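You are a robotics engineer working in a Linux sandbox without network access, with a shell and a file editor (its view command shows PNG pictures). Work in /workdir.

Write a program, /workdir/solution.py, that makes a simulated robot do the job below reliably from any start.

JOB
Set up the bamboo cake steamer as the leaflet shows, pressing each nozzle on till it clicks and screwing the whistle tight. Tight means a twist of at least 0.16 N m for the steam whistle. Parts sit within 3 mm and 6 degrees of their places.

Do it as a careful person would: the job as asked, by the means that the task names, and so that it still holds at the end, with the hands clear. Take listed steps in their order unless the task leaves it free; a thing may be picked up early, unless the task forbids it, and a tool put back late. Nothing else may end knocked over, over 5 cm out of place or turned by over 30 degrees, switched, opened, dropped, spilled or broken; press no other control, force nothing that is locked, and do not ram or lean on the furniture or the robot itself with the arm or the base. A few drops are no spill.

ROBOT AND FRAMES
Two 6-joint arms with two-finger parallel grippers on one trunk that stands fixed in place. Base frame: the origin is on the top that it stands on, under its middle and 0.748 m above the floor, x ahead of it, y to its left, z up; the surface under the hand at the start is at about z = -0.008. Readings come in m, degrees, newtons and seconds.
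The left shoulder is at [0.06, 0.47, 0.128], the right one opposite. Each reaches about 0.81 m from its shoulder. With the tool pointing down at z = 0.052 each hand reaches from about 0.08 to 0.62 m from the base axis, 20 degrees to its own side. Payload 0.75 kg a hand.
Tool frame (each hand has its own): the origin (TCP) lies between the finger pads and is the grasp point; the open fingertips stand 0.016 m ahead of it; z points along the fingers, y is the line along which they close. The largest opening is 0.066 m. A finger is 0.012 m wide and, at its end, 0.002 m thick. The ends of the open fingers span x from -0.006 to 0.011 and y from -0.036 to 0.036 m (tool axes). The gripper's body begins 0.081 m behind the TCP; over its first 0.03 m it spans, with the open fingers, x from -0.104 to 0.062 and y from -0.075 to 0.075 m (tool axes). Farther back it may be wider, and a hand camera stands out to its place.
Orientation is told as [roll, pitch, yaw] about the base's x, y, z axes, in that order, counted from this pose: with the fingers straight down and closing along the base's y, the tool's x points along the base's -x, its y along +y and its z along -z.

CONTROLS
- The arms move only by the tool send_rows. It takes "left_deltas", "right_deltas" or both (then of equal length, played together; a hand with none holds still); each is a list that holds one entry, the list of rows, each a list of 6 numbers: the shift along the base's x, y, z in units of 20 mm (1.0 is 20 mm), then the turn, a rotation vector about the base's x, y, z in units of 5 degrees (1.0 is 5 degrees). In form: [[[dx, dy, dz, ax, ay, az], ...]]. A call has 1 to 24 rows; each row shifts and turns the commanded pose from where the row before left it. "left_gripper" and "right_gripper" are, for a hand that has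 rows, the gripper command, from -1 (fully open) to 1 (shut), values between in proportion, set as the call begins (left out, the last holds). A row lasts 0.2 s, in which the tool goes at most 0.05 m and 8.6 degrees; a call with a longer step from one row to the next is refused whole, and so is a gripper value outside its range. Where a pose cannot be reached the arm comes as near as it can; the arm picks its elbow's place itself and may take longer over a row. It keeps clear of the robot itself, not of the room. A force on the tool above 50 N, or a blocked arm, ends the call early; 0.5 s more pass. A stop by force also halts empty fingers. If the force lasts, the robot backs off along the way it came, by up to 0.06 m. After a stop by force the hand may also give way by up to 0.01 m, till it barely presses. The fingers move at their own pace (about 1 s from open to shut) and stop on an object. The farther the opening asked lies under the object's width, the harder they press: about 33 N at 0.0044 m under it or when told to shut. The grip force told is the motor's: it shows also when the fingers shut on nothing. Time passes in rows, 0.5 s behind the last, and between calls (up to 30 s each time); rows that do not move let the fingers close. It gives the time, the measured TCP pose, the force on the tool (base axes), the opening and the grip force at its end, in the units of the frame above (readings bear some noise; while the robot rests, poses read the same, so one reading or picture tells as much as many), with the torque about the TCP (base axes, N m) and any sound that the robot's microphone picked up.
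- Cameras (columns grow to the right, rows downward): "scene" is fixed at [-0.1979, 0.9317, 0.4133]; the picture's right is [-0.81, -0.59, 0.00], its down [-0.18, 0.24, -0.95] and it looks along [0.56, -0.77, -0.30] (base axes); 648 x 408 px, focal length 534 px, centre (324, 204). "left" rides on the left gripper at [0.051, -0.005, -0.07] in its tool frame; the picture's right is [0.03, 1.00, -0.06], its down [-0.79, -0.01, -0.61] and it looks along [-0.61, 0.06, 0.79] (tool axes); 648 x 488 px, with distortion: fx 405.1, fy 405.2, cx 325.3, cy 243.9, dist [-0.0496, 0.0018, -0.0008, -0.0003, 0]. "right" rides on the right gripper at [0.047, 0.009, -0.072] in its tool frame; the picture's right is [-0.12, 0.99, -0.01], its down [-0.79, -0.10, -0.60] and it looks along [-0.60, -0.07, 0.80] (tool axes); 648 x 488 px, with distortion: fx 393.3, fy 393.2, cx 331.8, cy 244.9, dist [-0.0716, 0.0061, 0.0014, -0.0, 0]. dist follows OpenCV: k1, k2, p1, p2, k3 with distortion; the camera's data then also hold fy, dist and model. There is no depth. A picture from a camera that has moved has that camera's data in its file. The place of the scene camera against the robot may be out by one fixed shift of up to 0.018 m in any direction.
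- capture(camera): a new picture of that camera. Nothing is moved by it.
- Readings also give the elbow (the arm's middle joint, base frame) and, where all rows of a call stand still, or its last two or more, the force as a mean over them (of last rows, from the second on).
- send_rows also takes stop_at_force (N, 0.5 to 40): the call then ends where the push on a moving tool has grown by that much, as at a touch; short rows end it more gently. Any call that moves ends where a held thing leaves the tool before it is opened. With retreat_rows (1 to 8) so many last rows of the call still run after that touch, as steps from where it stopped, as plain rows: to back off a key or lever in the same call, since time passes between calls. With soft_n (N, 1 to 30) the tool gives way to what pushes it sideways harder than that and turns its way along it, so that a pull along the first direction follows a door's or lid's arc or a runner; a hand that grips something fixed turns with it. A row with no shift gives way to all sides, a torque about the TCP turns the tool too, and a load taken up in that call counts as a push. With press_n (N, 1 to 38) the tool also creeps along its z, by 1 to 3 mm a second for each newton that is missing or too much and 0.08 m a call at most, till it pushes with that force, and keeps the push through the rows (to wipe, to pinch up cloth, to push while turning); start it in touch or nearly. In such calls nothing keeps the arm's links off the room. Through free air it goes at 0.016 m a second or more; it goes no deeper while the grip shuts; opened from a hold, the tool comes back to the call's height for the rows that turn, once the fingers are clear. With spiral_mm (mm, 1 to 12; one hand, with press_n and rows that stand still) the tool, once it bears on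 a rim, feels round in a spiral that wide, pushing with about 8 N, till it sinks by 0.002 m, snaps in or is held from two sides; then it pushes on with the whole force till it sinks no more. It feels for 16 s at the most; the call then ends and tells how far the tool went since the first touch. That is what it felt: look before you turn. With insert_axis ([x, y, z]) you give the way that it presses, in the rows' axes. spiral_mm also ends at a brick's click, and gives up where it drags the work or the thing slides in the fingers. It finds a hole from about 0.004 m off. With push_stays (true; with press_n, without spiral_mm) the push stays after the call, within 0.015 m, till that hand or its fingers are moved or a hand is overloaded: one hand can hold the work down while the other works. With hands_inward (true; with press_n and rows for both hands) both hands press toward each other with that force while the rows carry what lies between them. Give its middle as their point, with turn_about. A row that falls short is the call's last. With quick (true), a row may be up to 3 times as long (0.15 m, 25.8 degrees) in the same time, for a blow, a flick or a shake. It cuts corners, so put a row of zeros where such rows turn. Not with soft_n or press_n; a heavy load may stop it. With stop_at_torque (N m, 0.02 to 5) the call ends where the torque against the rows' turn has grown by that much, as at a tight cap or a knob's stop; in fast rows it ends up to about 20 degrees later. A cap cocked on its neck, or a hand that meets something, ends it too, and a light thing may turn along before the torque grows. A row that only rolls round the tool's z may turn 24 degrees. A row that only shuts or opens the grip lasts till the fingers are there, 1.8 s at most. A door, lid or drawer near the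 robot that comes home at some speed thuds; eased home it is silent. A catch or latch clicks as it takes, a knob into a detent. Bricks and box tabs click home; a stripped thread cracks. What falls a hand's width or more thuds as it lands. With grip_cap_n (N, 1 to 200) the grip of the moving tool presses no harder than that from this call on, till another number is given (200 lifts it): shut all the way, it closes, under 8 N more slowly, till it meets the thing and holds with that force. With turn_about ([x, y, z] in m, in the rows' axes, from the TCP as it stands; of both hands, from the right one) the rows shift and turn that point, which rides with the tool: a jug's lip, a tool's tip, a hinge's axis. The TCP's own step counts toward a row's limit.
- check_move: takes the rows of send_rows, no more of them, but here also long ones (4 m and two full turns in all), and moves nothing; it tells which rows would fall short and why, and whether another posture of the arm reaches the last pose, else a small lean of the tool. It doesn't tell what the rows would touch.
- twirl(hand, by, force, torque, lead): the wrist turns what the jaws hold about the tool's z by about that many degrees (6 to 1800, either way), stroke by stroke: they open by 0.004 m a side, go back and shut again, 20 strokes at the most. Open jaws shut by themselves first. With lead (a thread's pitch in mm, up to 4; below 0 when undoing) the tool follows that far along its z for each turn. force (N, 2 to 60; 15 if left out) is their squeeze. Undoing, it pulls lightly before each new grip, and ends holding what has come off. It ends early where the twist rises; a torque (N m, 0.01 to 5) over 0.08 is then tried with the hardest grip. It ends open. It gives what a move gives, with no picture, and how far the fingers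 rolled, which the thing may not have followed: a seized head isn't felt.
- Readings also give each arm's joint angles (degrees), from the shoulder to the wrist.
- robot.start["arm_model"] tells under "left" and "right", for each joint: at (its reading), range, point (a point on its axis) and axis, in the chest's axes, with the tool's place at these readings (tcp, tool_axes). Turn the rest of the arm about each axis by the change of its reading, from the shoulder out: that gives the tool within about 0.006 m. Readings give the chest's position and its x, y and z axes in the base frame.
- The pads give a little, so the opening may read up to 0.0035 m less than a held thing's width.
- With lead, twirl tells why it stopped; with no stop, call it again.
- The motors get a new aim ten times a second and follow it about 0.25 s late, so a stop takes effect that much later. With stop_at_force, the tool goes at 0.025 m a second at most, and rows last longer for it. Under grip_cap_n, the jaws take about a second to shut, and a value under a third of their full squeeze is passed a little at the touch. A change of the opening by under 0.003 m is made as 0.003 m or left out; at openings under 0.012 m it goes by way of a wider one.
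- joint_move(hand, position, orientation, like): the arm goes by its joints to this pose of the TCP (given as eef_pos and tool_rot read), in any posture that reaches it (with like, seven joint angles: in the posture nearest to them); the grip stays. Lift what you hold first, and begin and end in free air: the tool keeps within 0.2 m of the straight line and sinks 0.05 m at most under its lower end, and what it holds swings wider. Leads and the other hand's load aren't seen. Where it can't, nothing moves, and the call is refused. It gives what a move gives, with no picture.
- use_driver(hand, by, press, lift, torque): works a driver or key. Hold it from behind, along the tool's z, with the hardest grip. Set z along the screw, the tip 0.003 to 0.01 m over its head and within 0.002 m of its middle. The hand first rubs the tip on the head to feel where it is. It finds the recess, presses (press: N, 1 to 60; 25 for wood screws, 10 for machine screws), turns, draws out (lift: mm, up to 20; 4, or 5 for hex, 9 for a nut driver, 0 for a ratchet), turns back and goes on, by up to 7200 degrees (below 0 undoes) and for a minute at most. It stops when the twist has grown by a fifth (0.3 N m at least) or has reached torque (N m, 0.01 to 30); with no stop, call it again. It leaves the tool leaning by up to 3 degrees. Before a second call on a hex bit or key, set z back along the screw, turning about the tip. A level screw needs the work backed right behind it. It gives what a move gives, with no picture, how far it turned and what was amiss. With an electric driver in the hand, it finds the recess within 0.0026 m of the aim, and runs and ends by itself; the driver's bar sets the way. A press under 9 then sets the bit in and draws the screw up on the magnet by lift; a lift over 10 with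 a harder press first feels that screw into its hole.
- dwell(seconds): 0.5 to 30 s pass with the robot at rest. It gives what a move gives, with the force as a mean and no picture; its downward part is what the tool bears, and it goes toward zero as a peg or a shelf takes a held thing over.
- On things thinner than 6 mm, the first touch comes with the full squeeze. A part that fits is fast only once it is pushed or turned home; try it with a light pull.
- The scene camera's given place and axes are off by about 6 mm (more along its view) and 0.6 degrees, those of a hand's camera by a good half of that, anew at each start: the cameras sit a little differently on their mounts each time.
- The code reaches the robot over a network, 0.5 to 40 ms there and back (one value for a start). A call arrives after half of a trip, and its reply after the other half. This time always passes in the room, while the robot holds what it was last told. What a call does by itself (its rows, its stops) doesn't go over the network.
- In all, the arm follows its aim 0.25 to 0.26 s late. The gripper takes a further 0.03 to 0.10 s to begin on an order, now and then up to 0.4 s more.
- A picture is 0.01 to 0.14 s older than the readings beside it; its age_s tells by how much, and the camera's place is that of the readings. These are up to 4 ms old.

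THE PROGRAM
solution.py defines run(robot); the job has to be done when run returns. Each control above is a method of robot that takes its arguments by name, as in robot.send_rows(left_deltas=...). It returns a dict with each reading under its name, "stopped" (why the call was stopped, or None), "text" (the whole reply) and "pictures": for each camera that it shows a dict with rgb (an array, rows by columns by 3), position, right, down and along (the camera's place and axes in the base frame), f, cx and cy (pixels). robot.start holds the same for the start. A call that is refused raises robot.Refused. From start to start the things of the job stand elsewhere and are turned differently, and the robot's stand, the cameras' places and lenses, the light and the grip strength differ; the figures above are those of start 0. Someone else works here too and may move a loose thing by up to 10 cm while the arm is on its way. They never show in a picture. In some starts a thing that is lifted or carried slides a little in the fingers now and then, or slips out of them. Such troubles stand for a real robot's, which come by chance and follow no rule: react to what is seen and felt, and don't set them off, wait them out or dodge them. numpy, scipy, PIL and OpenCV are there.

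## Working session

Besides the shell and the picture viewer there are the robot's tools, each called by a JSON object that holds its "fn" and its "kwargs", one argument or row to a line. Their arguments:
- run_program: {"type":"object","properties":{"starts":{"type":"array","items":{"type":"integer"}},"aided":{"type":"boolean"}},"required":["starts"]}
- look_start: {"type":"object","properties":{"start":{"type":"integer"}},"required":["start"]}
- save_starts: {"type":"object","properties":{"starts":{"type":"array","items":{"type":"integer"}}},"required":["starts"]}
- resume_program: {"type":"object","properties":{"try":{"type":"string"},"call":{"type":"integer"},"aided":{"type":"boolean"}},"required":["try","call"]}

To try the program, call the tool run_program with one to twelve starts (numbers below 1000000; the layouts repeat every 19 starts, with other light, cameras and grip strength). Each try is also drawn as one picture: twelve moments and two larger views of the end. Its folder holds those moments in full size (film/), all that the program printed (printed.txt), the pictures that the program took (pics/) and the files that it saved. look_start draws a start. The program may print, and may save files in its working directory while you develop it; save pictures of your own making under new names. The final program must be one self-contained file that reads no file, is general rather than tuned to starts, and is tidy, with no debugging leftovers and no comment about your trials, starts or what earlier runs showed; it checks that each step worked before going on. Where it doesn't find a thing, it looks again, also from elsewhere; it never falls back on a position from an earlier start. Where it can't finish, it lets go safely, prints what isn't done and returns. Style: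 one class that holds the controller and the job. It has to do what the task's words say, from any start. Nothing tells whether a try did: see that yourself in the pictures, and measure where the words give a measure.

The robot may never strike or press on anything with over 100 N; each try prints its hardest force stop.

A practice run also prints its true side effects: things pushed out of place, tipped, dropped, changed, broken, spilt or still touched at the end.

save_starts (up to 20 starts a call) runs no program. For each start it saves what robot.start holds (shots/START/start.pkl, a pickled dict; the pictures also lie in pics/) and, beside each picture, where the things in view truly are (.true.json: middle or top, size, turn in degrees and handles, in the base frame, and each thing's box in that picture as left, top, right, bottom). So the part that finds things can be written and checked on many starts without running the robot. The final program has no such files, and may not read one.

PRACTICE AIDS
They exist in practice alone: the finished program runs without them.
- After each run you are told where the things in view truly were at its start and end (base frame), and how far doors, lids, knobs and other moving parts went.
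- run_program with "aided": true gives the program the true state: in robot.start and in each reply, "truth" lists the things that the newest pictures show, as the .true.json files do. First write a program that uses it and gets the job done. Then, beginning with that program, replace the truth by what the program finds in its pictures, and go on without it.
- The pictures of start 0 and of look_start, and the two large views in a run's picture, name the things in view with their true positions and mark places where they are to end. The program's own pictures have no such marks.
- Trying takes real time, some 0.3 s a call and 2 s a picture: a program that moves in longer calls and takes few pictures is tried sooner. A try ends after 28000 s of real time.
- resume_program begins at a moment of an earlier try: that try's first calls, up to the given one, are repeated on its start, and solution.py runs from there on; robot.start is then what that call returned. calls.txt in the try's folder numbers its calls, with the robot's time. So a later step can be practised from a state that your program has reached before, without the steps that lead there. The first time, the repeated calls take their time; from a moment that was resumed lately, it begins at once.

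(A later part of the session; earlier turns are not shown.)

View /workdir/my/z.png

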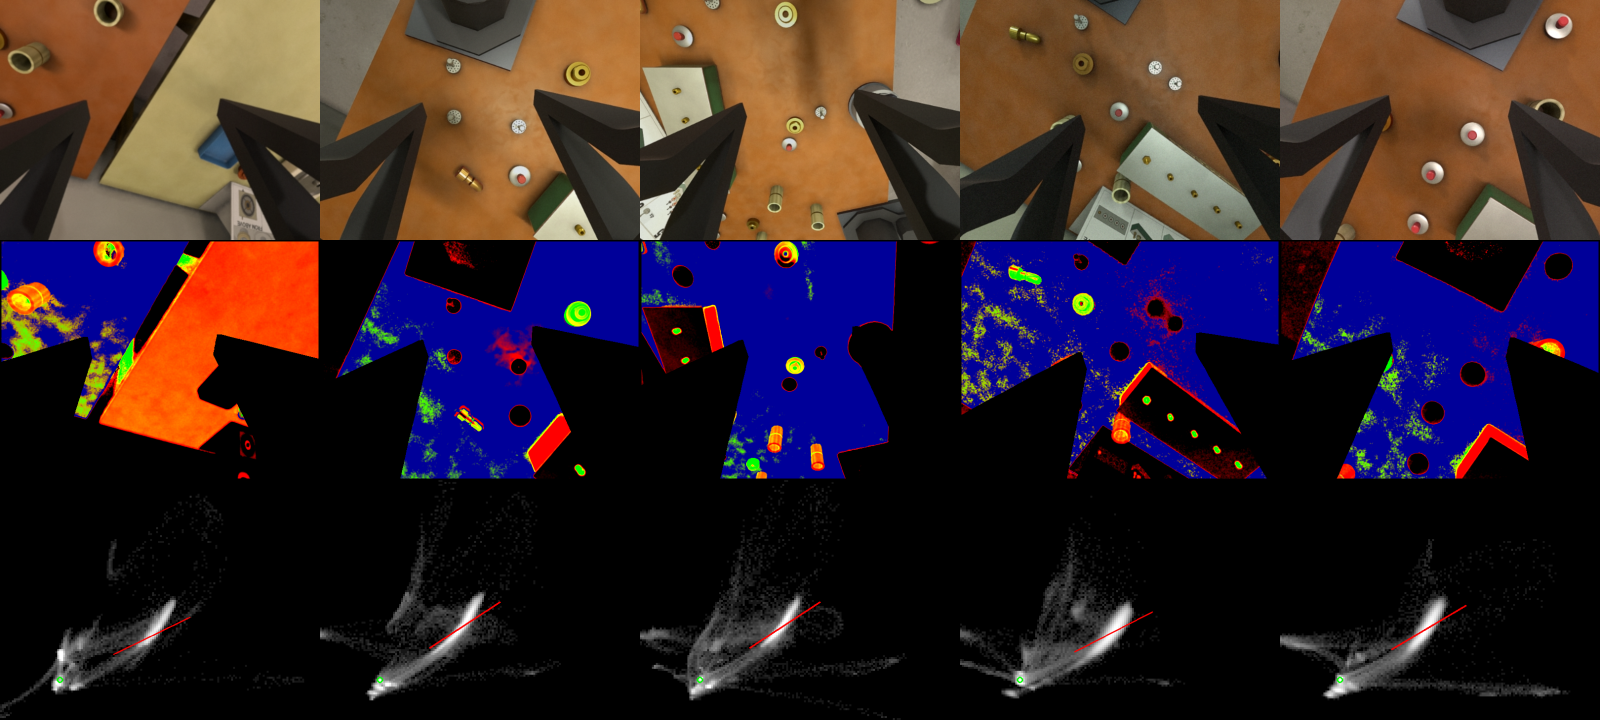

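```bash
cd /workdir; ls; wc -l src/*; cat src/3_vision.py
```

```text
my
pics
runs
shots
solution.py
src
start0
   164 src/1_geometry.py
   182 src/2_shapes.py
   245 src/3_vision.py
   468 src/4_map.py
   228 src/5_motion.py
    85 src/6_plan.py
   465 src/7_job.py
  1837 total
# --------------------------------------------------------------------------------------- vision
# Poses in this section are in the camera's frame, with the things at their nominal size.

CONTRAST = np.array([[0.35, 1.2, 0], [0.5, -1.2, 0.9], [0.15, 0, -0.9]], np.float32)


def make_view(shot):
    """A picture made ready for searching; it takes far more memory than the shot."""
    rgb = cv2.GaussianBlur(np.asarray(shot.raw, np.float32), (0, 0), 0.8)
    usable = np.zeros(rgb.shape[:2], np.uint8)
    usable[3:-3, 3:-3] = 1
    return Record(**vars(shot), rgb=rgb, usable=usable)


def project(view, points):
    k1, k2, p1, p2 = view.lens[:4]
    depth = np.maximum(points[..., 2], np.hypot(points[..., 0], points[..., 1]) / 1.7 + 1e-9)
    x, y = points[..., 0] / depth, points[..., 1] / depth
    r2 = x * x + y * y
    gain = 1 + r2 * (k1 + k2 * r2) + 2 * (p2 * x + p1 * y)
    return np.stack([x * gain + p2 * r2, y * gain + p1 * r2], -1) * view.focal + view.centre


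def lookup(image, pixels):
    columns = np.clip(pixels[..., 0] + 0.5, 0, image.shape[1] - 1).astype(int)
    return image[np.clip(pixels[..., 1] + 0.5, 0, image.shape[0] - 1).astype(int), columns]


def project_edges(view, points, tangents):
    """Pixels and unit normals of edge points."""
    pixels = project(view, points)
    return pixels, unit(project(view, points + 1e-4 * tangents) - pixels)[..., ::-1] * [1, -1]


def hide_fingers(view, mount):
    corners = np.array([[9.5, -0.7, 16.6], [-2.3, -0.7, 16.6], [-14.2, -0.7, -56], [-20, 45, -60],
                        [24, 45, -56], [24, 32, -56], [9.5, 1.5, 16.6]]) * MM + [0, view.opening / 2, 0]
    for side in (1, -1):
        outline = carry(inv(mount), np.linspace(corners, np.roll(corners, -1, 0), 12, axis=1) * [1, side, 1])
        cv2.fillPoly(view.usable, [project(view, outline.reshape(-1, 3)).astype(np.int32)], 0)


def hide(view, points):
    """Leaves out of the search what lies behind the convex body that these points span."""
    ahead = points[points[:, 2] > 0.01]
    if len(ahead) > 2:
        cv2.fillConvexPoly(view.usable, cv2.convexHull(project(view, ahead).astype(np.int32)), 0)


def chroma(rgb):
    """Logarithms of red over green and of green over blue."""
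    return -np.diff(np.log(rgb + 4), axis=-1)


def well_lit(rgb):
    return rgb[(rgb.max(-1) > 55) & (rgb.max(-1) < 245)]


def learn_palette(shots, steel=()):
    """The chroma that a camera gives to grey things and, counted from that, to the reddish table.

    Grey is taken from pixels that are known to show steel, else it is the commonest tone near neutral.
    """
    tones = np.concatenate([chroma(well_lit(make_view(shot).rgb[::4, ::4])) for shot in shots])
    counts = cv2.GaussianBlur(np.histogram2d(*tones.T, bins=100, range=[[-0.5, 1.5]] * 2)[0], (0, 0), 1.5).ravel()
    bins = np.array(list(product(np.linspace(-0.49, 1.49, 100), repeat=2)), np.float32)
    grey = bins[np.argmax(counts * np.exp(-np.sum((bins - [0.04, 0.1]) ** 2, 1) / 0.15 ** 2))]
    if len(steel) > 100:
        grey = np.median(chroma(steel), 0)
    return Record(grey=grey, table=bins[np.argmax(counts * (bins[:, 0] > grey[0] + 0.17))] - grey)


def ramp(values, zero, one):
    return np.clip((values - zero) / (one - zero), 0, 1)


def classify(view, palette):
    """Adds to a view how well each pixel agrees with each of COLOURS."""
    tone = chroma(view.rgb) - palette.grey
    red, yellow = tone[..., 0], tone[..., 1]
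    along = tone @ palette.table / (palette.table @ palette.table)
    across = np.abs(tone @ unit(palette.table[::-1] * np.float32([1, -1])))
    lit = ramp(np.maximum(view.rgb[..., 0], view.rgb[..., 1]), 25, 50)
    table = ramp(along, 0.5, 0.7) * ramp(along, 1.6, 1.3) * ramp(across, 0.12, 0.06)
    view.colours = {
        "table": table * lit,
        "brass": ramp(yellow - 0.6 * np.abs(red), 0.15, 0.45) * ramp(red, -0.15, -0.03) * (1 - table),
        "wood": ramp(yellow - 0.4 * np.abs(red), 0.0, 0.1) * ramp(yellow, 0.9, 0.6) * (1 - table),
        "steel": ramp(np.hypot(red, yellow), 0.3, 0.15) * lit * (1 - table),
        "red": ramp(red, 0.3, 0.5) * ramp(yellow - red, 0.2, 0.0) * (1 - 0.6 * table),
    }


def edge_field(view, blur):
    """For each pixel the doubled angle of the edge there, as a vector no longer than 1."""
    smooth = np.log(cv2.GaussianBlur(view.rgb, (0, 0), blur) + 18) @ CONTRAST
    gx, gy = (cv2.Sobel(smooth, -1, *order) * np.float32(blur / 8) for order in ((1, 0), (0, 1)))
    xx, xy, yy = (np.einsum("ijk,ijk->ij", a, b) for a, b in ((gx, gx), (gx, gy), (gy, gy)))
    return np.dstack([xx - yy, 2 * xy]) / (xx + yy + 0.025 ** 2)[..., None]


def edge_agreement(view, points, tangents):
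    """How well each set of edge points lies on the picture's edges, and the share of it in sight."""
    pixels, normals = project_edges(view, points, tangents)
    usable, field = lookup(view.usable, pixels), lookup(view.field, pixels)
    x, y = normals[..., 0], normals[..., 1]
    match = field[..., 0] * (x * x - y * y) + field[..., 1] * 2 * x * y
    return (match * usable).sum(-1) / (usable.sum(-1) + 2), usable.mean(-1)


def likeness(view, kind, middles, axes, least_seen=0.2, stands_out=False):
    """How much the picture looks like this part at each of many poses, from 0 to 1.

    A part that stands out has to show its colours, and to differ in them from what is round it.
    """
    towards = -unit(middles)
    sine = np.clip(np.sum(towards * axes, 1), -1, 1)
    side = unit(towards - sine[:, None] * axes)
    bases = np.stack([side, np.cross(axes, side), axes], 1)
    elevations = 4 * np.round(np.arcsin(sine) / DEG / 4).astype(int)
    scores = np.zeros(len(middles))
    for elevation in np.unique(elevations):
        rows = np.flatnonzero(elevations == elevation)
        look = appearance(kind, elevation, rounded_distance(np.median(norm(middles[rows], axis=1))))
        colour, groups = np.ones(len(rows)), look.groups if stands_out else look.groups[:-1]
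        for number, (name, spots, normals) in enumerate(groups, 1):
            pixels = project(view, spots @ bases[rows] + middles[rows, None])
            match, usable = lookup(view.colours[name], pixels), lookup(view.usable, pixels)
            if number == len(look.groups):
                match = 1 - match
            elif kind in POLISHED and name == MATERIAL[kind]:
                ray = about(Y, -elevation * DEG)[:, 0]
                usable = usable * (bases[rows] @ view.up @ (2 * (normals @ ray)[:, None] * normals - ray).T > 0)
            share = ((match * usable).sum(1) + 0.5) / (usable.sum(1) + 1)
            kept = share > 0.3 * stands_out
            rows, colour = rows[kept], (colour * np.maximum(share, 0.2))[kept]
        sparse = slice(None, None, len(look.points) // 70 + 1)
        edges, seen = edge_agreement(view, look.points[sparse] @ bases[rows] + middles[rows, None],
                                     look.tangents[sparse] @ bases[rows])
        scores[rows] = edges * colour ** (1 / max(len(groups), 1)) * (seen >= least_seen)
    return scores


def nearest_edges(view, pixels, normals, reach):
    """Offset to the likeliest edge along each normal, and how far it is to be trusted."""
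    steps = np.arange(-np.ceil(reach) - 1, np.ceil(reach) + 1.1, 0.5)
    line, sideways = pixels[:, None] + steps[:, None] * normals[:, None], normals[:, None, ::-1] * [1, -1]
    lanes = np.array([cv2.remap(view.rgb, (line + lane * sideways).astype(np.float32), None,
                                cv2.INTER_LINEAR, borderMode=cv2.BORDER_REPLICATE) for lane in (-1, 0, 1)])
    lanes = lanes / (lanes.mean((0, 2), keepdims=True) + 18) @ CONTRAST
    profile = lanes.mean(0)
    rise = norm(profile[:, 2:] - profile[:, :-2], axis=-1)
    before, here, after = rise[:, :-2], rise[:, 1:-1], rise[:, 2:]
    peak = (here >= before) & (here >= after) & (norm(lanes[0] - lanes[2], axis=-1)[:, 2:-2] < 1.1 * here)
    best = np.argmax(peak * here / (here + 0.06) * np.exp(-(steps[2:-2] / reach) ** 2), 1)
    before, here, after, peak = (values[np.arange(len(best)), best] for values in (before, here, after, peak))
    fine = np.clip(0.25 * (after - before) / np.maximum(2 * here - before - after, 1e-6), -0.3, 0.3)
    return steps[2:-2][best] + fine, peak * lookup(view.usable, pixels) * here ** 2 / (here ** 2 + 0.04 ** 2)


def fit_pose(view, model, pose, freedom, reach):
    """Lays a model's edges on the picture's, searching first as far as reach (pixels).

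    model(eye) gives the edges; the columns of freedom are the twists, each of one standard deviation,
    by which the pose may change. The result's rows are the weighted edge equations for a further twist.
    """
    moved = np.zeros(freedom.shape[1])
    last = max(2.0, 0.6 * MM * view.focal[0] / norm(pose[:3, 3]))
    for reach in np.geomspace(max(reach, last), last, 5):
        points, tangents = model(inv(pose)[:3, 3])
        arms = points @ pose[:3, :3].T
        pixels, normals = project_edges(view, arms + pose[:3, 3], tangents @ pose[:3, :3].T)
        offsets, trust = nearest_edges(view, pixels, normals, reach)
        flow = project(view, arms + pose[:3, 3] + 1e-6 * np.eye(3)[:, None]) - pixels
        by_shift = np.sum(flow * normals, -1).T / 1e-6
        by_twist = np.hstack([by_shift, np.cross(arms, by_shift)])
        slope, step = by_twist @ freedom, np.zeros_like(moved)
        for width in np.maximum(reach * np.array([0.6, 0.4, 0.3, 0.3]), 0.8):
            weights = 2 * trust / (1 + ((offsets - slope @ step) / width) ** 2) ** 2
            step = np.linalg.solve(slope.T * weights @ slope + np.eye(len(step)),
                                   slope.T @ (weights * offsets) - moved)
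        rows = np.c_[by_twist, offsets - slope @ step]
        pose, moved = nudged(pose, freedom @ step), moved + step
    seen = lookup(view.usable, pixels).sum()
    quality = np.sum(trust * np.exp(-(2 * rows[:, 6] / last) ** 2)) / (seen + 2)
    return Record(view=view, pose=pose, quality=quality, seen=seen, rows=rows * np.sqrt(weights)[:, None])


def freedoms(pose, shifts, turns):
    """Twists along (metres) and about (degrees) the axes of a pose, as columns."""
    return np.kron(np.eye(2), pose[:3, :3]) * np.r_[shifts, np.array(turns) * DEG]


def fit_part(view, kind, pose, freedom, stands_out=False):
    reach = 3 * MM * view.focal[0] / norm(pose[:3, 3])
    fit = fit_pose(view, lambda eye: round_edges(kind, eye), pose, freedom, reach)
    score = likeness(view, kind, fit.pose[None, :3, 3], fit.pose[None, :3, 2], stands_out=stands_out)[0]
    fit.kind, fit.merit = kind, max(np.sqrt(fit.quality * max(score, 0)), 0 if stands_out else fit.quality - 0.2)
    return fit


def condensed(fit, depth_doubt, turn_doubt):
    """A fit's equations as six of unit variance, allowing for errors that all its edges share."""
    distance, ray = norm(fit.pose[:3, 3]), unit(fit.pose[:3, 3])
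    shared = np.diag([0.1 * MM + 0.0012 * distance] * 3 + [turn_doubt] * 3)
    shared[:3, :3] += depth_doubt * distance * np.outer(ray, ray)
    system = np.vstack([np.c_[fit.rows[:, :6] @ shared, fit.rows], np.eye(6, 13)])
    return np.linalg.qr(system, mode="r")[6:12, 6:]


def find_mount(view, mount):
    """The camera's pose on the hand, put right by where the picture shows the fingers."""
    tool = inv(mount)
    points, tangents = finger_edges(view.opening, 14)
    view.field = edge_field(view, 2.5)
    shifts = np.array(list(product(np.arange(-9, 9, 0.7), np.arange(-9, 9, 0.7), range(-14, 15, 2)))) * MM
    scores, _ = edge_agreement(view, carry(tool, points) + shifts[:, None], tangents @ tool[:3, :3].T)
    fit = fit_pose(view, lambda eye: finger_edges(view.opening, 28), shifted(tool, shifts[scores.argmax()]),
                   np.eye(6, 3) * 5 * MM, 8)
    return inv(fit.pose)


def twin_misfit(first, second, state):
    """How far apart two entries of the filter are that may be the same thing."""
    return (state[..., first.slot[:2]] - state[..., second.slot[:2]]) / (1.5 * MM)


def jointly_likeliest(pairs, misfits, spread):
    """The best one-to-one choice among pairs, given some misfits for each and their covariance."""
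    def gain(chosen):
        rows = np.arange(len(misfits)).reshape(len(pairs), -1)[list(chosen)].ravel()
        block = spread[np.ix_(rows, rows)]
        surprise = misfits[rows] @ np.linalg.solve(block, misfits[rows]) + np.linalg.slogdet(block)[1]
        return 28 * len(chosen) - surprise

    likely = [i for i in range(len(pairs)) if gain([i]) > -12]
    best, beam = (0, ()), [(0, ())]
    while beam:
        grown = {tuple(sorted(chosen + (i,))) for _, chosen in beam for i in likely
                 if all(pairs[i][0] is not pairs[j][0] and pairs[i][1] is not pairs[j][1] for j in chosen)}
        beam = sorted(((gain(chosen), chosen) for chosen in grown), reverse=True)[:15]
        best = max([best] + beam)
    return [pairs[i] for i in best[1]]
```

```bash
cd /workdir; cat src/4_map.py; cat my/t13.py; cat my/sv2.py
```

```text
# ------------------------------------------------------------------------------------------ job

ORDER = ("whistle", "nozzle", "tube", "strainer", "lid")
# How far each part's axis leans from upright (degrees) in the ways that it can rest.
USUAL_RESTS = {"whistle": (0, 96), "nozzle": (0,), "tube": (0,), "strainer": (0,), "lid": (0,)}
RESTS = {"whistle": (0, 96), "nozzle": (0, 90, 180), "tube": (0, 90), "strainer": (0, 106), "lid": (0, 128)}
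WAYS_DOWN = {**RESTS, "lid": (0, 50, 128)}      # let go with a smaller lean, a lid rights itself
# Where a part can be gripped: height, radius and the open fingers' play (mm), and how far from its top
# the hand may come (degrees). The first grip is the one by which it is fitted.
GRIPS = {"whistle": [(9.5, 13.3, 8, 180), (41, 9.1, 6, 110)],
         "nozzle": [(19.5, 14.5, 5, 60), (6.5, 22, 8, 180)],
         "tube": [(55, 19.7, 8, 120)],
         "strainer": [(37, 5.1, 8, 100), (6.5, 14.2, 8, 180)],
         "lid": [(20, 7.45, 8, 75), (8, 20.65, 8, 180)]}
# How far over its seat a part meets what it is to be put on or into.
ENTRY = {"whistle": 11.2 * MM, "nozzle": 12 * MM, "tube": 11.55 * MM, "strainer": 55.65 * MM, "lid": 7.15 * MM}
# How far over its seat a part meets its thread or its catch.
STOP_SHORT = {"whistle": 3.3 * MM, "nozzle": 6 * MM}
EASY_TILT = {"whistle": 15, "nozzle": 22, "tube": 30, "strainer": 30, "lid": 35}      # of the hand, in degrees
LEG_COST = 1.5          # of setting a part down and taking it again, against awkward poses
# The way back from a grip, in the tool frame, to where the camera has the whole part in view.
STAND_OFF = frame([[0, 0, -0.03], [0.018, 0, -0.07]])
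LIFT = 0.04
SURE = 0.5              # the summed merit of its sightings from which a part is believed in
MOST_TRIES = 12
TIGHT = 0.16 + 0.07     # N m: what is asked, and the most that the wrist's friction adds to the reading
TOUCH = 5.5             # N: more than the joints' friction shows as an upward force
HARDEST_PUSH = 43       # N

# The filter's state: for each arm six joint offsets, its base's shift and turn and its camera's turn;
# then the table's height and the things' size factor; then x, y and heading of each thing.
ARM_STATE = {"left": slice(0, 15), "right": slice(15, 30)}
TABLE, SCALE = 30, 31
ARM_DOUBT = np.r_[np.array([1.5, 0.8, 0.8, 3.5, 1.5, 3.5]) * DEG, np.array([5, 5, 2]) * MM,
                  np.array([0.6, 0.6, 0.1, 0.4, 0.4, 0.4]) * DEG]
CELL = 0.005
CELLS = np.stack(np.meshgrid(np.arange(-0.3, 0.9, CELL), np.arange(-0.85, 0.85, CELL), indexing="ij"), -1)

# High, drawn-in poses that are safe before anything is known. For the left arm: the azimuth from its
# shoulder, the TCP's distance and height, the hand's further turn and its tilt (degrees, metres).
PARKED = (10, 0.25, 0.26, 0, -10)
SURVEY = [(0, 0.25, 0.31, 0, -20), (25, 0.27, 0.27, 30, -22), (20, 0.30, 0.32, 0, 2), (-5, 0.29, 0.33, 0, 5),
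          (-15, 0.30, 0.30, -70, -10), (-25, 0.22, 0.24, 0, -30), (-30, 0.32, 0.34, 0, 5),
          (-45, 0.30, 0.32, 0, -15), (-55, 0.36, 0.34, 0, 5), (-72, 0.38, 0.33, 60, 0),
          (-70, 0.22, 0.25, 0, -30), (-78, 0.33, 0.32, 0, -8), (-105, 0.27, 0.29, 0, -15)]


def cheapest(choices):
    """Of choices that each begin with their cost."""
    return min(choices, key=lambda choice: choice[0])


class Setback(Exception):
    """A step went wrong and may be tried again."""


class SteamerJob:
    """The controller of both arms and the job that it does."""

    def __init__(self, robot):
        self.robot = robot
        self.reading = robot.start
        self.aim = dict.fromkeys(HANDS)         # commanded joint angles
        self.held = dict.fromkeys(HANDS)
        self.mount, self.palette = {}, {}
        self.state = np.r_[np.zeros(TABLE), -0.008, 1.0]
        self.spread = np.diag(np.r_[ARM_DOUBT, ARM_DOUBT, 8 * MM, 0.05] ** 2)
        self.loose = []
        self.boiler = self.room = None
        self.stacks = [["stud" if station == STUD else "stub"] for station in range(len(STATIONS))]
        self.bare = np.zeros(CELLS.shape[:2], bool)
        self.unseen = np.ones(CELLS.shape[:2])  # how likely a part lies there unnoticed
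        self.dropped = False                    # whether a part may have come to lie on the boiler
        self.tight = False
        self.sounds = []
        self.setbacks = 0                       # since the last part was fitted
        self.random = np.random.default_rng(0)

    # ------------------------------------------------------------------ where things are

    @property
    def table(self):
        return self.state[TABLE]

    @property
    def scale(self):
        return self.state[SCALE]

    def parts(self, kind=None):
        """The loose parts that have been seen well enough, the surest first."""
        sure = [part for part in self.loose if part.credit > SURE and kind in (None, part.kind)]
        return sorted(sure, key=lambda part: -part.credit)

    def lacking(self, kind):
        """The stations that still need a part of this kind."""
        return [station for station, stack in enumerate(self.stacks)
                if kind not in stack and (station == STUD) == (kind == "whistle")]

    def new_thing(self, kind, pose, lean, height):
        slot = len(self.state) + np.arange(3)
        self.state = np.r_[self.state, pose[:2, 3], heading(pose[:3, 1]) - np.pi / 2]
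        self.spread = np.pad(self.spread, (0, 3))
        thing = Record(kind=kind, slot=slot, lean=lean, height=height, credit=0.0)
        self.loosen(thing, 0.1)
        return thing

    def loosen(self, thing, distance):
        """Tells the filter that a thing may have moved by about so much."""
        self.spread[thing.slot, thing.slot] += np.square([distance, distance, min(20 * distance, 0.3)])

    def forget(self, thing):
        self.loose = [other for other in self.loose if other is not thing]

    def pose_of(self, thing, state=None):
        state = self.state if state is None else state
        x, y, turn = state[..., thing.slot].T
        place = np.stack([x, y, state[..., TABLE] + state[..., SCALE] * thing.height], -1)
        return frame(place, about(Z, turn) @ about(Y, thing.lean))

    def seat(self, kind, station):
        return self.pose_of(self.boiler) @ frame(seat_of(kind, station) * self.scale)

    def read_pose(self, hand):
        axes = Rotation.from_euler("xyz", self.reading[hand + "_tool_rot"], degrees=True).as_matrix()
        return frame(self.reading[hand + "_eef_pos"], axes @ FINGERS_DOWN)

    def joints(self, hand):
        return inverse(hand, self.read_pose(hand))

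    def opening(self, hand):
        return self.reading[hand + "_gripper_width"]

    def base_error(self, hand, state):
        errors = state[..., ARM_STATE[hand]]
        return nudged(frame(SHOULDER[hand]), errors[..., 6:12]) @ frame(-SHOULDER[hand])

    def tool(self, hand, joints=None, state=None):
        """Where the tool truly is at these joint readings, or now."""
        state = self.state if state is None else state
        joints = self.joints(hand) if joints is None else joints
        return self.base_error(hand, state) @ forward(hand, joints + state[..., ARM_STATE[hand]][..., :6])

    def joints_for(self, hand, pose):
        """The joint readings at which the tool truly has this pose."""
        return inverse(hand, inv(self.base_error(hand, self.state)) @ pose) - self.state[ARM_STATE[hand]][:6]

    def camera(self, hand, joints, state=None):
        """The camera's pose; its error turns it about the fingertips, whose place in the picture is known."""
        turn = (self.state if state is None else state)[..., ARM_STATE[hand]][..., 12:]
        error = frame(FINGERTIP * UP, Rotation.from_rotvec(turn).as_matrix()) @ frame(-FINGERTIP * UP)
        return self.tool(hand, joints, state) @ error @ self.mount[hand]

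    def to_view(self, view, pose, state=None):
        """A thing's pose as the vision functions take it."""
        state = self.state if state is None else state
        seen = inv(self.camera(view.hand, view.joints, state)) @ pose
        return frame(seen[..., :3, 3] / state[..., SCALE, None], seen[..., :3, :3])

    def from_view(self, view, pose):
        return self.camera(view.hand, view.joints) @ frame(pose[:3, 3] * self.scale, pose[:3, :3])

    def sighting_misfit(self, sighting, thing, state):
        pose = self.to_view(sighting.view, self.pose_of(thing, state), state)
        pose = same_way_round(thing.kind, pose, sighting.pose)
        return twist_between(sighting.pose, pose) @ sighting.equations[:, :6].T - sighting.equations[:, 6]

    def linearised(self, misfit, pairs):
        return slopes(lambda state: np.hstack([misfit(*pair, state) for pair in pairs]), self.state)

    def match(self, misfit, pairs):
        if not pairs:
            return []
        values, slope = self.linearised(misfit, pairs)
        return jointly_likeliest(pairs, values, slope @ self.spread @ slope.T + np.eye(len(values)))

    def learn(self, misfit, pairs):
        """The iterated Kalman update; pairs that fit the others badly count less."""
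        if not pairs:
            return
        prior = self.state
        for repeat in range(3):
            values, slope = self.linearised(misfit, pairs)
            if repeat:
                squares = np.sum(values.reshape(len(pairs), -1) ** 2, 1)
                weights = np.repeat(1 / np.sqrt(1 + squares / 12), len(values) // len(pairs))
                values, slope = values * weights, slope * weights[:, None]
            gain = np.linalg.solve(slope @ self.spread @ slope.T + np.eye(len(values)), slope @ self.spread).T
            self.state = prior - gain @ (values + slope @ (prior - self.state))
        kept = np.eye(len(prior)) - gain @ slope
        self.spread = kept @ self.spread @ kept.T + gain @ gain.T

    # ------------------------------------------------------------------ looking

    def take_picture(self, hand):
        picture = self.robot.capture(camera=hand)["pictures"][hand]
        axes = Rotation.from_matrix(np.array([picture[axis] for axis in ("right", "down", "along")]).T)
        told_mount = inv(self.read_pose(hand)) @ frame(picture["position"], axes.as_matrix())
        return Record(raw=picture["rgb"], focal=np.array([picture["f"], picture.get("fy", picture["f"])]),
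                      centre=np.array([picture["cx"], picture["cy"]]), lens=np.array(picture.get("dist", np.zeros(5))),
                      hand=hand, joints=self.joints(hand), opening=self.opening(hand), told_mount=told_mount)

    def prepare(self, shot):
        view, camera = make_view(shot), self.camera(shot.hand, shot.joints)
        hide_fingers(view, self.mount[view.hand])
        classify(view, self.palette[view.hand])
        view.up, view.field = camera[2, :3], edge_field(view, np.clip(0.45 / camera[2, 3], 1, 3))
        return view

    def floor(self, view, level, middle=None, reach=None):
        """Points at a level over the table: round a middle, or all that the camera looks down on."""
        eye, height = self.camera(view.hand, view.joints)[:3, 3], self.table + level * self.scale
        if middle is None:
            middle, reach = eye, 1.2 * abs(eye[2] - height)
        steps = np.arange(-reach, reach, 2.5 * MM)
        grid = np.stack(np.meshgrid(steps, steps, [0]), -1).reshape(-1, 3)
        return grid[norm(grid, axis=1) < reach] + [*middle[:2], height]

    def spot(self, view, kind, lean, floor, sway=2, stands_out=False):
        """Fits of the parts of a kind that touch a floor and lean by so much, give or take sway (degrees)."""
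        if not len(floor):
            return []
        camera = self.camera(view.hand, view.joints)
        into, drop = inv(camera), max(camera[2, 3] - floor[0, 2], 0.08)
        middles = carry(into, floor) / self.scale + resting_height(kind, lean) * into[:3, 2]
        if len(floor) > 200:
            span = int(RADIUS[kind] * view.focal[0] / (drop + 0.05)) * 2 + 1
            nearby = cv2.blur(view.colours[MATERIAL[kind]] * view.usable, (span, span)) * view.usable
            middles = middles[lookup(nearby, project(view, middles)) > 0.15]
        turns = np.arange(0, 360, 10 / max(np.sin(lean), 1e-6)) * DEG
        axes = into[:3, :3] @ about(Z, turns) @ about(Y, lean)
        scores = likeness(view, kind, np.repeat(middles, len(axes), 0), np.tile(axes[:, :, 2], (len(middles), 1)),
                          0.7 if stands_out else 0.45, stands_out).reshape(-1, len(axes))
        freedom = freedoms(into, [4 * MM, 4 * MM, 0.04 * drop], [sway, sway, 10 * (len(axes) > 1)])
        fits = []
        while len(fits) < (8 if stands_out else 2) and scores.max(initial=0) > (0.25 if stands_out else 0.08):
            where, turn = np.unravel_index(scores.argmax(), scores.shape)
            fit = fit_part(view, kind, frame(middles[where], axes[turn]), freedom, stands_out)
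            fit.lean, fit.height = lean, resting_height(kind, lean) + (floor[0, 2] - self.table) / self.scale
            fits.append(fit)
            scores[norm(middles - middles[where], axis=1) < RADIUS[kind]] = 0
        return fits

    def spot_parts(self, view, rests, level=0.0):
        """All parts that a picture shows resting in one of these ways, at this level over the table."""
        floor = self.floor(view, level)
        return [fit for kind in rests for lean in rests[kind]
                for fit in self.spot(view, kind, lean * DEG, floor, stands_out=True)]

    def spot_stray(self, view, kind, floor, leans=np.arange(0, 181, 15) * DEG, stands_out=False):
        """The best fit, if there is a good one, of a part that may lean on something or lie on it."""
        fits = [fit for lean in leans for fit in self.spot(view, kind, lean, floor, 8, stands_out) if fit.merit > 0.52]
        for fit in fits:
            place = self.from_view(view, fit.pose)
            fit.lean = np.arccos(np.clip(place[2, 2], -1, 1))
            fit.height = (place[2, 3] - self.table) / self.scale
            fit.pose = self.to_view(view, frame(place[:3, 3], about(Z, heading(place[:3, 2])) @ about(Y, fit.lean)))
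        return sorted(fits, key=lambda fit: fit.merit * fit.seen ** 0.25)[-1:]

    def spot_again(self, view, part):
        """Fits of a known part, close to where it is thought to be; one that is just there counts for more."""
        level, pose = part.height - resting_height(part.kind, part.lean), self.pose_of(part)
        floor = self.floor(view, level, pose[:3, 3], 15 * MM)
        if not np.isclose(level, 0):
            return self.spot_stray(view, part.kind, floor, np.clip(part.lean + np.array([-12, 0, 12]) * DEG, 0, np.pi))
        fits = self.spot(self.table_only(view), part.kind, part.lean, floor)
        for fit in fits:
            fit.merit += 0.16 * alike(part.kind, self.from_view(view, fit.pose), pose, 6 * MM, 10 * DEG)
        return fits

    def spot_on_boiler(self, view, kind):
        """Fits of a part that lies on the boiler's top, or askew at a station that lacks it."""
        fits = []
        for station in self.lacking(kind):
            level = BOILER[2] + SEAT[kind] + ENTRY[kind] - 6 * MM
            floor = self.floor(view, level, self.seat(kind, station)[:3, 3], 18 * MM)
            fits += self.spot_stray(view, kind, floor, np.arange(0, 46, 15) * DEG)
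        floor = self.floor(view, BOILER[2])
        floor = floor[np.all(abs(carry(inv(self.pose_of(self.boiler)), floor)) < BOILER * self.scale, 1)]
        on_top = self.spot_stray(self.without_stacks(view), kind, floor, stands_out=MATERIAL[kind] == "brass")
        return fits + [fit for fit in on_top if fit.merit > 0.58]

    def without(self, view, things):
        """The view without what these things, each a kind and a pose, cover."""
        view = Record(**{**vars(view), "usable": view.usable.copy()})
        for kind, pose in things:
            hide(view, carry(self.to_view(view, pose), 1.1 * skin_of(kind)))
        return view

    def without_stacks(self, view):
        return self.without(view, [(kind, self.seat(kind, station))
                                   for station, stack in enumerate(self.stacks) for kind in stack])

    def table_only(self, view):
        """The view without what the boiler and the leaflet cover."""
        view, into = self.without_stacks(view), inv(self.camera(view.hand, view.joints))
        box = np.array(list(product(np.linspace(-1, 1, 12), np.linspace(-1, 1, 4), (-1, 0))))
        hide(view, carry(into @ self.pose_of(self.boiler), box * BOILER * self.scale))
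        sheet = np.array([[LEAFLET_RIDGE[0] * up, side, LEAFLET_RIDGE[1] * up]
                          for up, side in product(np.linspace(0.04, 1, 8), np.linspace(-0.48, 0.48, 12))])
        hide(view, carry(into @ self.room.leaflet, sheet * self.room.leaflet_width))
        return view

    def note_parts(self, view, fits):
        """Matches good fits with the parts known so far, adds the others, and returns the parts seen."""
        sightings = []
        for fit in sorted(fits, key=lambda fit: -fit.merit * fit.seen ** 0.25):
            aside = [norm(np.cross(other.pose[:3, 3], unit(fit.pose[:3, 3]))) for other in sightings]
            faint = fit.kind in POLISHED and fit.lean > 45 * DEG
            if fit.merit > (0.39 if faint else 0.44) and min(aside, default=1) > 24 * MM:
                fit.equations, fit.place = condensed(fit, 0.02, 5 * DEG), self.from_view(view, fit.pose)
                sightings.append(fit)
        pairs = self.match(self.sighting_misfit, [
            (sighting, part) for sighting, part in product(sightings, self.loose)
            if (part.kind, part.lean) == (sighting.kind, sighting.lean) and np.isclose(part.height, sighting.height)
            and norm(self.state[part.slot[:2]] - sighting.place[:2, 3]) < 0.08])
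        for sighting in sightings:
            if not any(sighting is matched for matched, _ in pairs):
                self.loose.append(self.new_thing(sighting.kind, sighting.place, sighting.lean, sighting.height))
                pairs.append((sighting, self.loose[-1]))
        self.learn(self.sighting_misfit, pairs)
        for sighting, part in pairs:
            part.credit = min(part.credit + sighting.merit, 2.0)
        return [part for _, part in pairs]

    def drop_stale_parts(self, view, seen):
        """Forgets parts whose place shows bare table, or another part."""
        for part in [part for part in self.loose if not any(part is other for other in seen)]:
            pose = self.pose_of(part)
            pixels = project(view, carry(self.to_view(view, pose), 0.7 * skin_of(part.kind)))
            gone = np.mean(lookup(view.colours["table"], pixels) * lookup(view.usable, pixels)) > 0.8
            rivals = [other for other in seen if norm(self.pose_of(other)[:2, 3] - pose[:2, 3]) < 22 * MM]
            if gone and part.credit > 1:
                self.miss(pose[:3, 3])
            if gone or any(other.kind == part.kind or other.credit > part.credit for other in rivals):
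                self.forget(part)

    def note_table(self, view):
        """Notes where the table has been looked at, and where it was seen bare."""
        points = carry(inv(self.camera(view.hand, view.joints)), np.insert(CELLS, 2, self.table, -1))
        pixels = project(view, points)
        usable = lookup(view.usable, pixels) > 0
        bare = usable & (lookup(cv2.blur(view.colours["table"], (3, 3)), pixels) > 0.7)
        self.bare |= bare
        self.unseen *= 1 - usable * ramp(norm(points, axis=-1), 0.65, 0.3) * np.where(bare, 0.95, 0.3)

    def miss(self, place):
        """Notes that a part has gone from about this place."""
        self.unseen += 0.3 + 10 * np.exp(-np.sum((CELLS - place[:2]) ** 2, -1) / 0.12 ** 2)

    def fit_boiler(self, view, pose, reach):
        into = inv(self.camera(view.hand, view.joints))
        pose = self.to_view(view, pose)
        return fit_pose(view, lambda eye: boiler_edges(self.stacks, eye), pose,
                        freedoms(into, [reach, reach, 2 * MM], [0.3, 0.3, 1.5]),
                        reach * view.focal[0] / max(inv(pose)[2, 3], 0.12))

    def note_boiler(self, view):
        """Updates the boiler's pose; tells whether the picture showed it there."""
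        fit = self.fit_boiler(view, self.pose_of(self.boiler), 4 * MM)
        if fit.seen < 60 or fit.quality < (0.4 if self.lacking("nozzle") else 0.28):    # the later parts have play
            return False
        fit.equations = condensed(fit, 0.004, 0.3 * DEG)
        self.learn(self.sighting_misfit, [(fit, self.boiler)])
        return True

    def find_boiler(self, shots):
        """Tries each way in which two of the stubs seen could be two of the boiler's stations."""
        poses = []
        stubs = [self.pose_of(stub)[:3, 3] for stub in self.parts("stub")]
        for (first, second), (a, b) in product(combinations(stubs, 2), permutations(STATIONS * self.scale, 2)):
            if abs(norm(second - first) - abs(b - a)) < 4 * MM:
                poses.append(frame(first, about(Z, heading((second - first) * (b - a)))) @ frame([-a, 0, 0]))
        scores = np.zeros(len(poses))
        for view in map(self.prepare, shots):
            for number, pose in enumerate(self.to_view(view, pose) for pose in poses):
                points, tangents = boiler_edges(self.stacks, inv(pose)[:3, 3])
                scores[number] += np.prod(edge_agreement(view, carry(pose, points), tangents @ pose[:3, :3].T))
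        self.boiler = self.new_thing("boiler", poses[scores.argmax()], 0.0, BOILER[2]) if poses else None
        if not poses or sum(self.note_boiler(view) for view in map(self.prepare, shots)) < 2:
            self.boiler = None
            raise Setback("the boiler can't be made out")

    def steel_of_boiler(self, view):
        """The colours of the pixels that show the boiler's top."""
        top = np.array(list(product(np.linspace(-0.9, 0.9, 30), np.linspace(-0.9, 0.9, 10), [0]))) * BOILER
        pixels = project(view, carry(self.to_view(view, self.pose_of(self.boiler)), top))
        return well_lit(lookup(view.rgb, pixels)[lookup(view.usable, pixels) > 0])

    def find_room(self):
        """The table's outline, the wall at its far edge and the leaflet, which makes a notch in that edge."""
        bare = cv2.morphologyEx(self.bare.astype(np.uint8), cv2.MORPH_OPEN, np.ones((3, 3)))
        _, labels, stats, _ = cv2.connectedComponentsWithStats(bare)
        cells = CELLS[(bare > 0) & (stats[labels, cv2.CC_STAT_AREA] * CELL ** 2 > 0.04)]
        if not len(cells):
            raise Setback("the table can't be made out")
        turn = ((cv2.minAreaRect(cells.astype(np.float32))[2] + 45) % 90 - 45) * DEG
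        depth, across = (cells @ about(Z, turn)[:2, :2]).T
        strips = np.arange(across.min(), across.max(), CELL)
        in_front = depth < depth.max() - 0.07
        ends = np.array([depth[in_front & (abs(across - strip) <= CELL / 2)].max(initial=-1) for strip in strips])
        edge = depth.max() - 0.15
        for _ in range(2):
            runs = np.flatnonzero(np.diff(np.r_[False, ends < edge + 0.03, False])).reshape(-1, 2)
            first, last = max(runs, key=np.diff, default=(0, 0))
            if (last - first) * CELL < 0.2:
                raise Setback("the leaflet can't be made out")
            edge = np.percentile(ends[first:last], 70)
        front = about(Z, turn) @ [edge, strips[first:last].mean(), self.table]
        self.room = Record(axes=about(Z, turn), low=np.array([depth.min(), across.min()]),
                           high=np.array([depth.max(), across.max()]), leaflet=frame(front, about(Z, turn)),
                           leaflet_width=(last - first + 1) * CELL)

    def from_edge(self, points):
        """How far within the table's outline points lie."""
        local = points[..., :2] @ self.room.axes[:2, :2]
        return np.minimum(local - self.room.low, self.room.high - local).min(-1)

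    def look_round(self, hand):
        """Takes pictures all over this hand's side, and learns from them how its camera sits and sees."""
        shots = []
        for entry in SURVEY:
            entry += self.random.uniform(-1, 1, 5) * [6, 0.01, 0.01, 25, 5] * (self.setbacks > 0)
            self.move(hand, [self.joints_for(hand, self.survey_pose(hand, *entry))], rest=1)
            shots.append(self.take_picture(hand))
        self.travel(hand, self.survey_pose(hand, *PARKED))
        self.mount[hand] = np.median([find_mount(make_view(shot), shots[0].told_mount) for shot in shots[::2]], 0)
        self.palette[hand] = learn_palette(shots)
        return shots

    def survey(self):
        """Calibrates each arm on the parts that it sees, joins the two arms' maps and finds the boiler."""
        self.regain_aims()
        for hand in HANDS:
            self.travel(hand, self.survey_pose(hand, *PARKED), opening=FULL_OPENING)
        own = {hand: self.look_round(hand) for hand in HANDS}
        shots, maps = own["left"] + own["right"], []
        for hand in HANDS:
            self.loose = []
            for view in map(self.prepare, own[hand]):
                stubs = self.spot_parts(view, {"stub": (0,)}, BOILER[2])
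                self.note_parts(view, self.spot_parts(view, USUAL_RESTS) + stubs)
            maps.append(self.parts())
        twins = [(a, b) for a, b in product(*maps) if a.kind == b.kind]
        self.learn(twin_misfit, self.match(twin_misfit, twins))
        self.loose = maps[0] + maps[1]
        self.find_boiler(shots)
        self.loose = []
        for hand in HANDS:
            steel = [self.steel_of_boiler(view) for view in map(self.prepare, own[hand])]
            self.palette[hand] = learn_palette(own[hand], np.concatenate(steel))
        for view in map(self.prepare, shots):
            self.note_table(view)
        self.find_room()
        for view in map(self.prepare, shots):
            self.note_surroundings(view, USUAL_RESTS)

    def note_surroundings(self, view, rests, fits=()):
        """Notes the parts on the table, and those of further fits; returns the parts seen."""
        view = self.table_only(view)
        seen = self.note_parts(view, [*self.spot_parts(view, rests), *fits])
        self.drop_stale_parts(view, seen)
        return seen

    @staticmethod
    def survey_pose(hand, azimuth, distance, height, turn, tilt):
        place = SHOULDER[hand] * [1, 1, 0] + about(Z, SIDE[hand] * azimuth * DEG) @ [distance, 0, height]
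        return frame(place, pointing(SIDE[hand] * (azimuth + turn) * DEG, tilt * DEG))

from dv import *
ims=[]
for name,idx in [('030_start114',(2,18,24)),('024_start18',(20,)),('022_start4',(18,))]:
    R=Run(name);J=snap(R,'end');ns=sorted(R.files)[:26];shots=[]
    for n in ns:
        h=R[n][1]['camera'];J.reading=R.reading(n);J.robot.capture=lambda camera:dict(pictures={h:dict(R[n][2]['pictures'][h],rgb=cv2.imread(R.files[n])[:,:,::-1])});shots.append(J.take_picture(h))
    for h,own in zip(HANDS,(shots[:13],shots[13:])):
        a=learn_palette(own);J.palette[h]=learn_palette(own,np.concatenate([J.steel_of_boiler(v) for v in map(J.prepare,own)]));print(name,h,[x.round(2).tolist() for x in(a.grey.astype(float),J.palette[h].grey.astype(float),J.palette[h].table.astype(float))])
    for i in idx:
        v=J.prepare(shots[i]);t=chroma(well_lit(v.rgb))-J.palette[v.hand].grey;H=np.histogram2d(*t.T,bins=(162,122),range=[[-.3,1.3],[-.4,2]])[0].T[::-1]
        H=cv2.resize((np.log1p(H)*32).clip(0,255).astype(np.uint8),(648,488),interpolation=0);H=cv2.cvtColor(H,cv2.COLOR_GRAY2BGR);px=lambda p:(int((p[0]+.3)/1.6*648),int((2-p[1])/2.4*488));T=J.palette[v.hand].table
        cv2.line(H,px(.6*T),px(1.45*T),(0,0,255),2);cv2.circle(H,px((0,0)),5,(0,255,0),2)
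        ims+=[shots[i].raw[:,:,::-1],(np.dstack([v.colours['table']*.6,v.colours['brass'],v.colours['wood']])*v.usable[...,None]*255).astype(np.uint8),H]
mont([ims[3*j+k] for k in range(3) for j in range(5)],5,320)
import os;os.environ['OPENBLAS_NUM_THREADS']='1'
from sv import *
from multiprocessing import Pool
def one(name):
    cv2.setNumThreads(1);t=time.process_time()
    try: J,R=resurvey(name)
    except Setback as e: return name+str(e)
    O=snap(R,'end');T=[t for l in R.log for t in l[2].get('truth',[]) if t['name']=='leaflet'];s=''
    if T:
        t_=T[0];c=carry(inv(J.room.leaflet),np.array([t_['centre']]))[0];w=max(t_['size'][:2]);d=min(t_['size'][:2])
        s='true w %.0f; margins l %.0f r %.0f front %.0f yaw %.0f'%(w*1000,(J.room.leaflet_width/2-c[1]-w/2)*1000,(J.room.leaflet_width/2+c[1]-w/2)*1000,(c[0]-d/2)*1000,t_['yaw']+90-heading(J.room.axes[:,0])/DEG)
    return '%s %s w %.0f (old %.0f) dfront %.0f dwall %.0f %s %.0fs %dMB'%(name[9:],''.join(str(len(J.parts(k))) for k in ORDER),J.room.leaflet_width*1000,O.room.leaflet_width*1000,(inv(O.room.leaflet)@J.room.leaflet)[0,3]*1000,(J.room.high-O.room.high)[0]*1000,s,time.process_time()-t,resource.getrusage(0).ru_maxrss/1000)
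names=sys.argv[1:] or [d.split('/')[-1] for d in sorted(glob.glob('/workdir/runs/0[23]*')) if os.path.exists(d+'/log.pkl')]
names=[n for n in names if n[:3] not in('020','027','028','029') and n not in('021_start1','021_start2','021_start4','022_start5','022_start7')]
for r in Pool(2).imap(one,names): print(r,flush=True)
```

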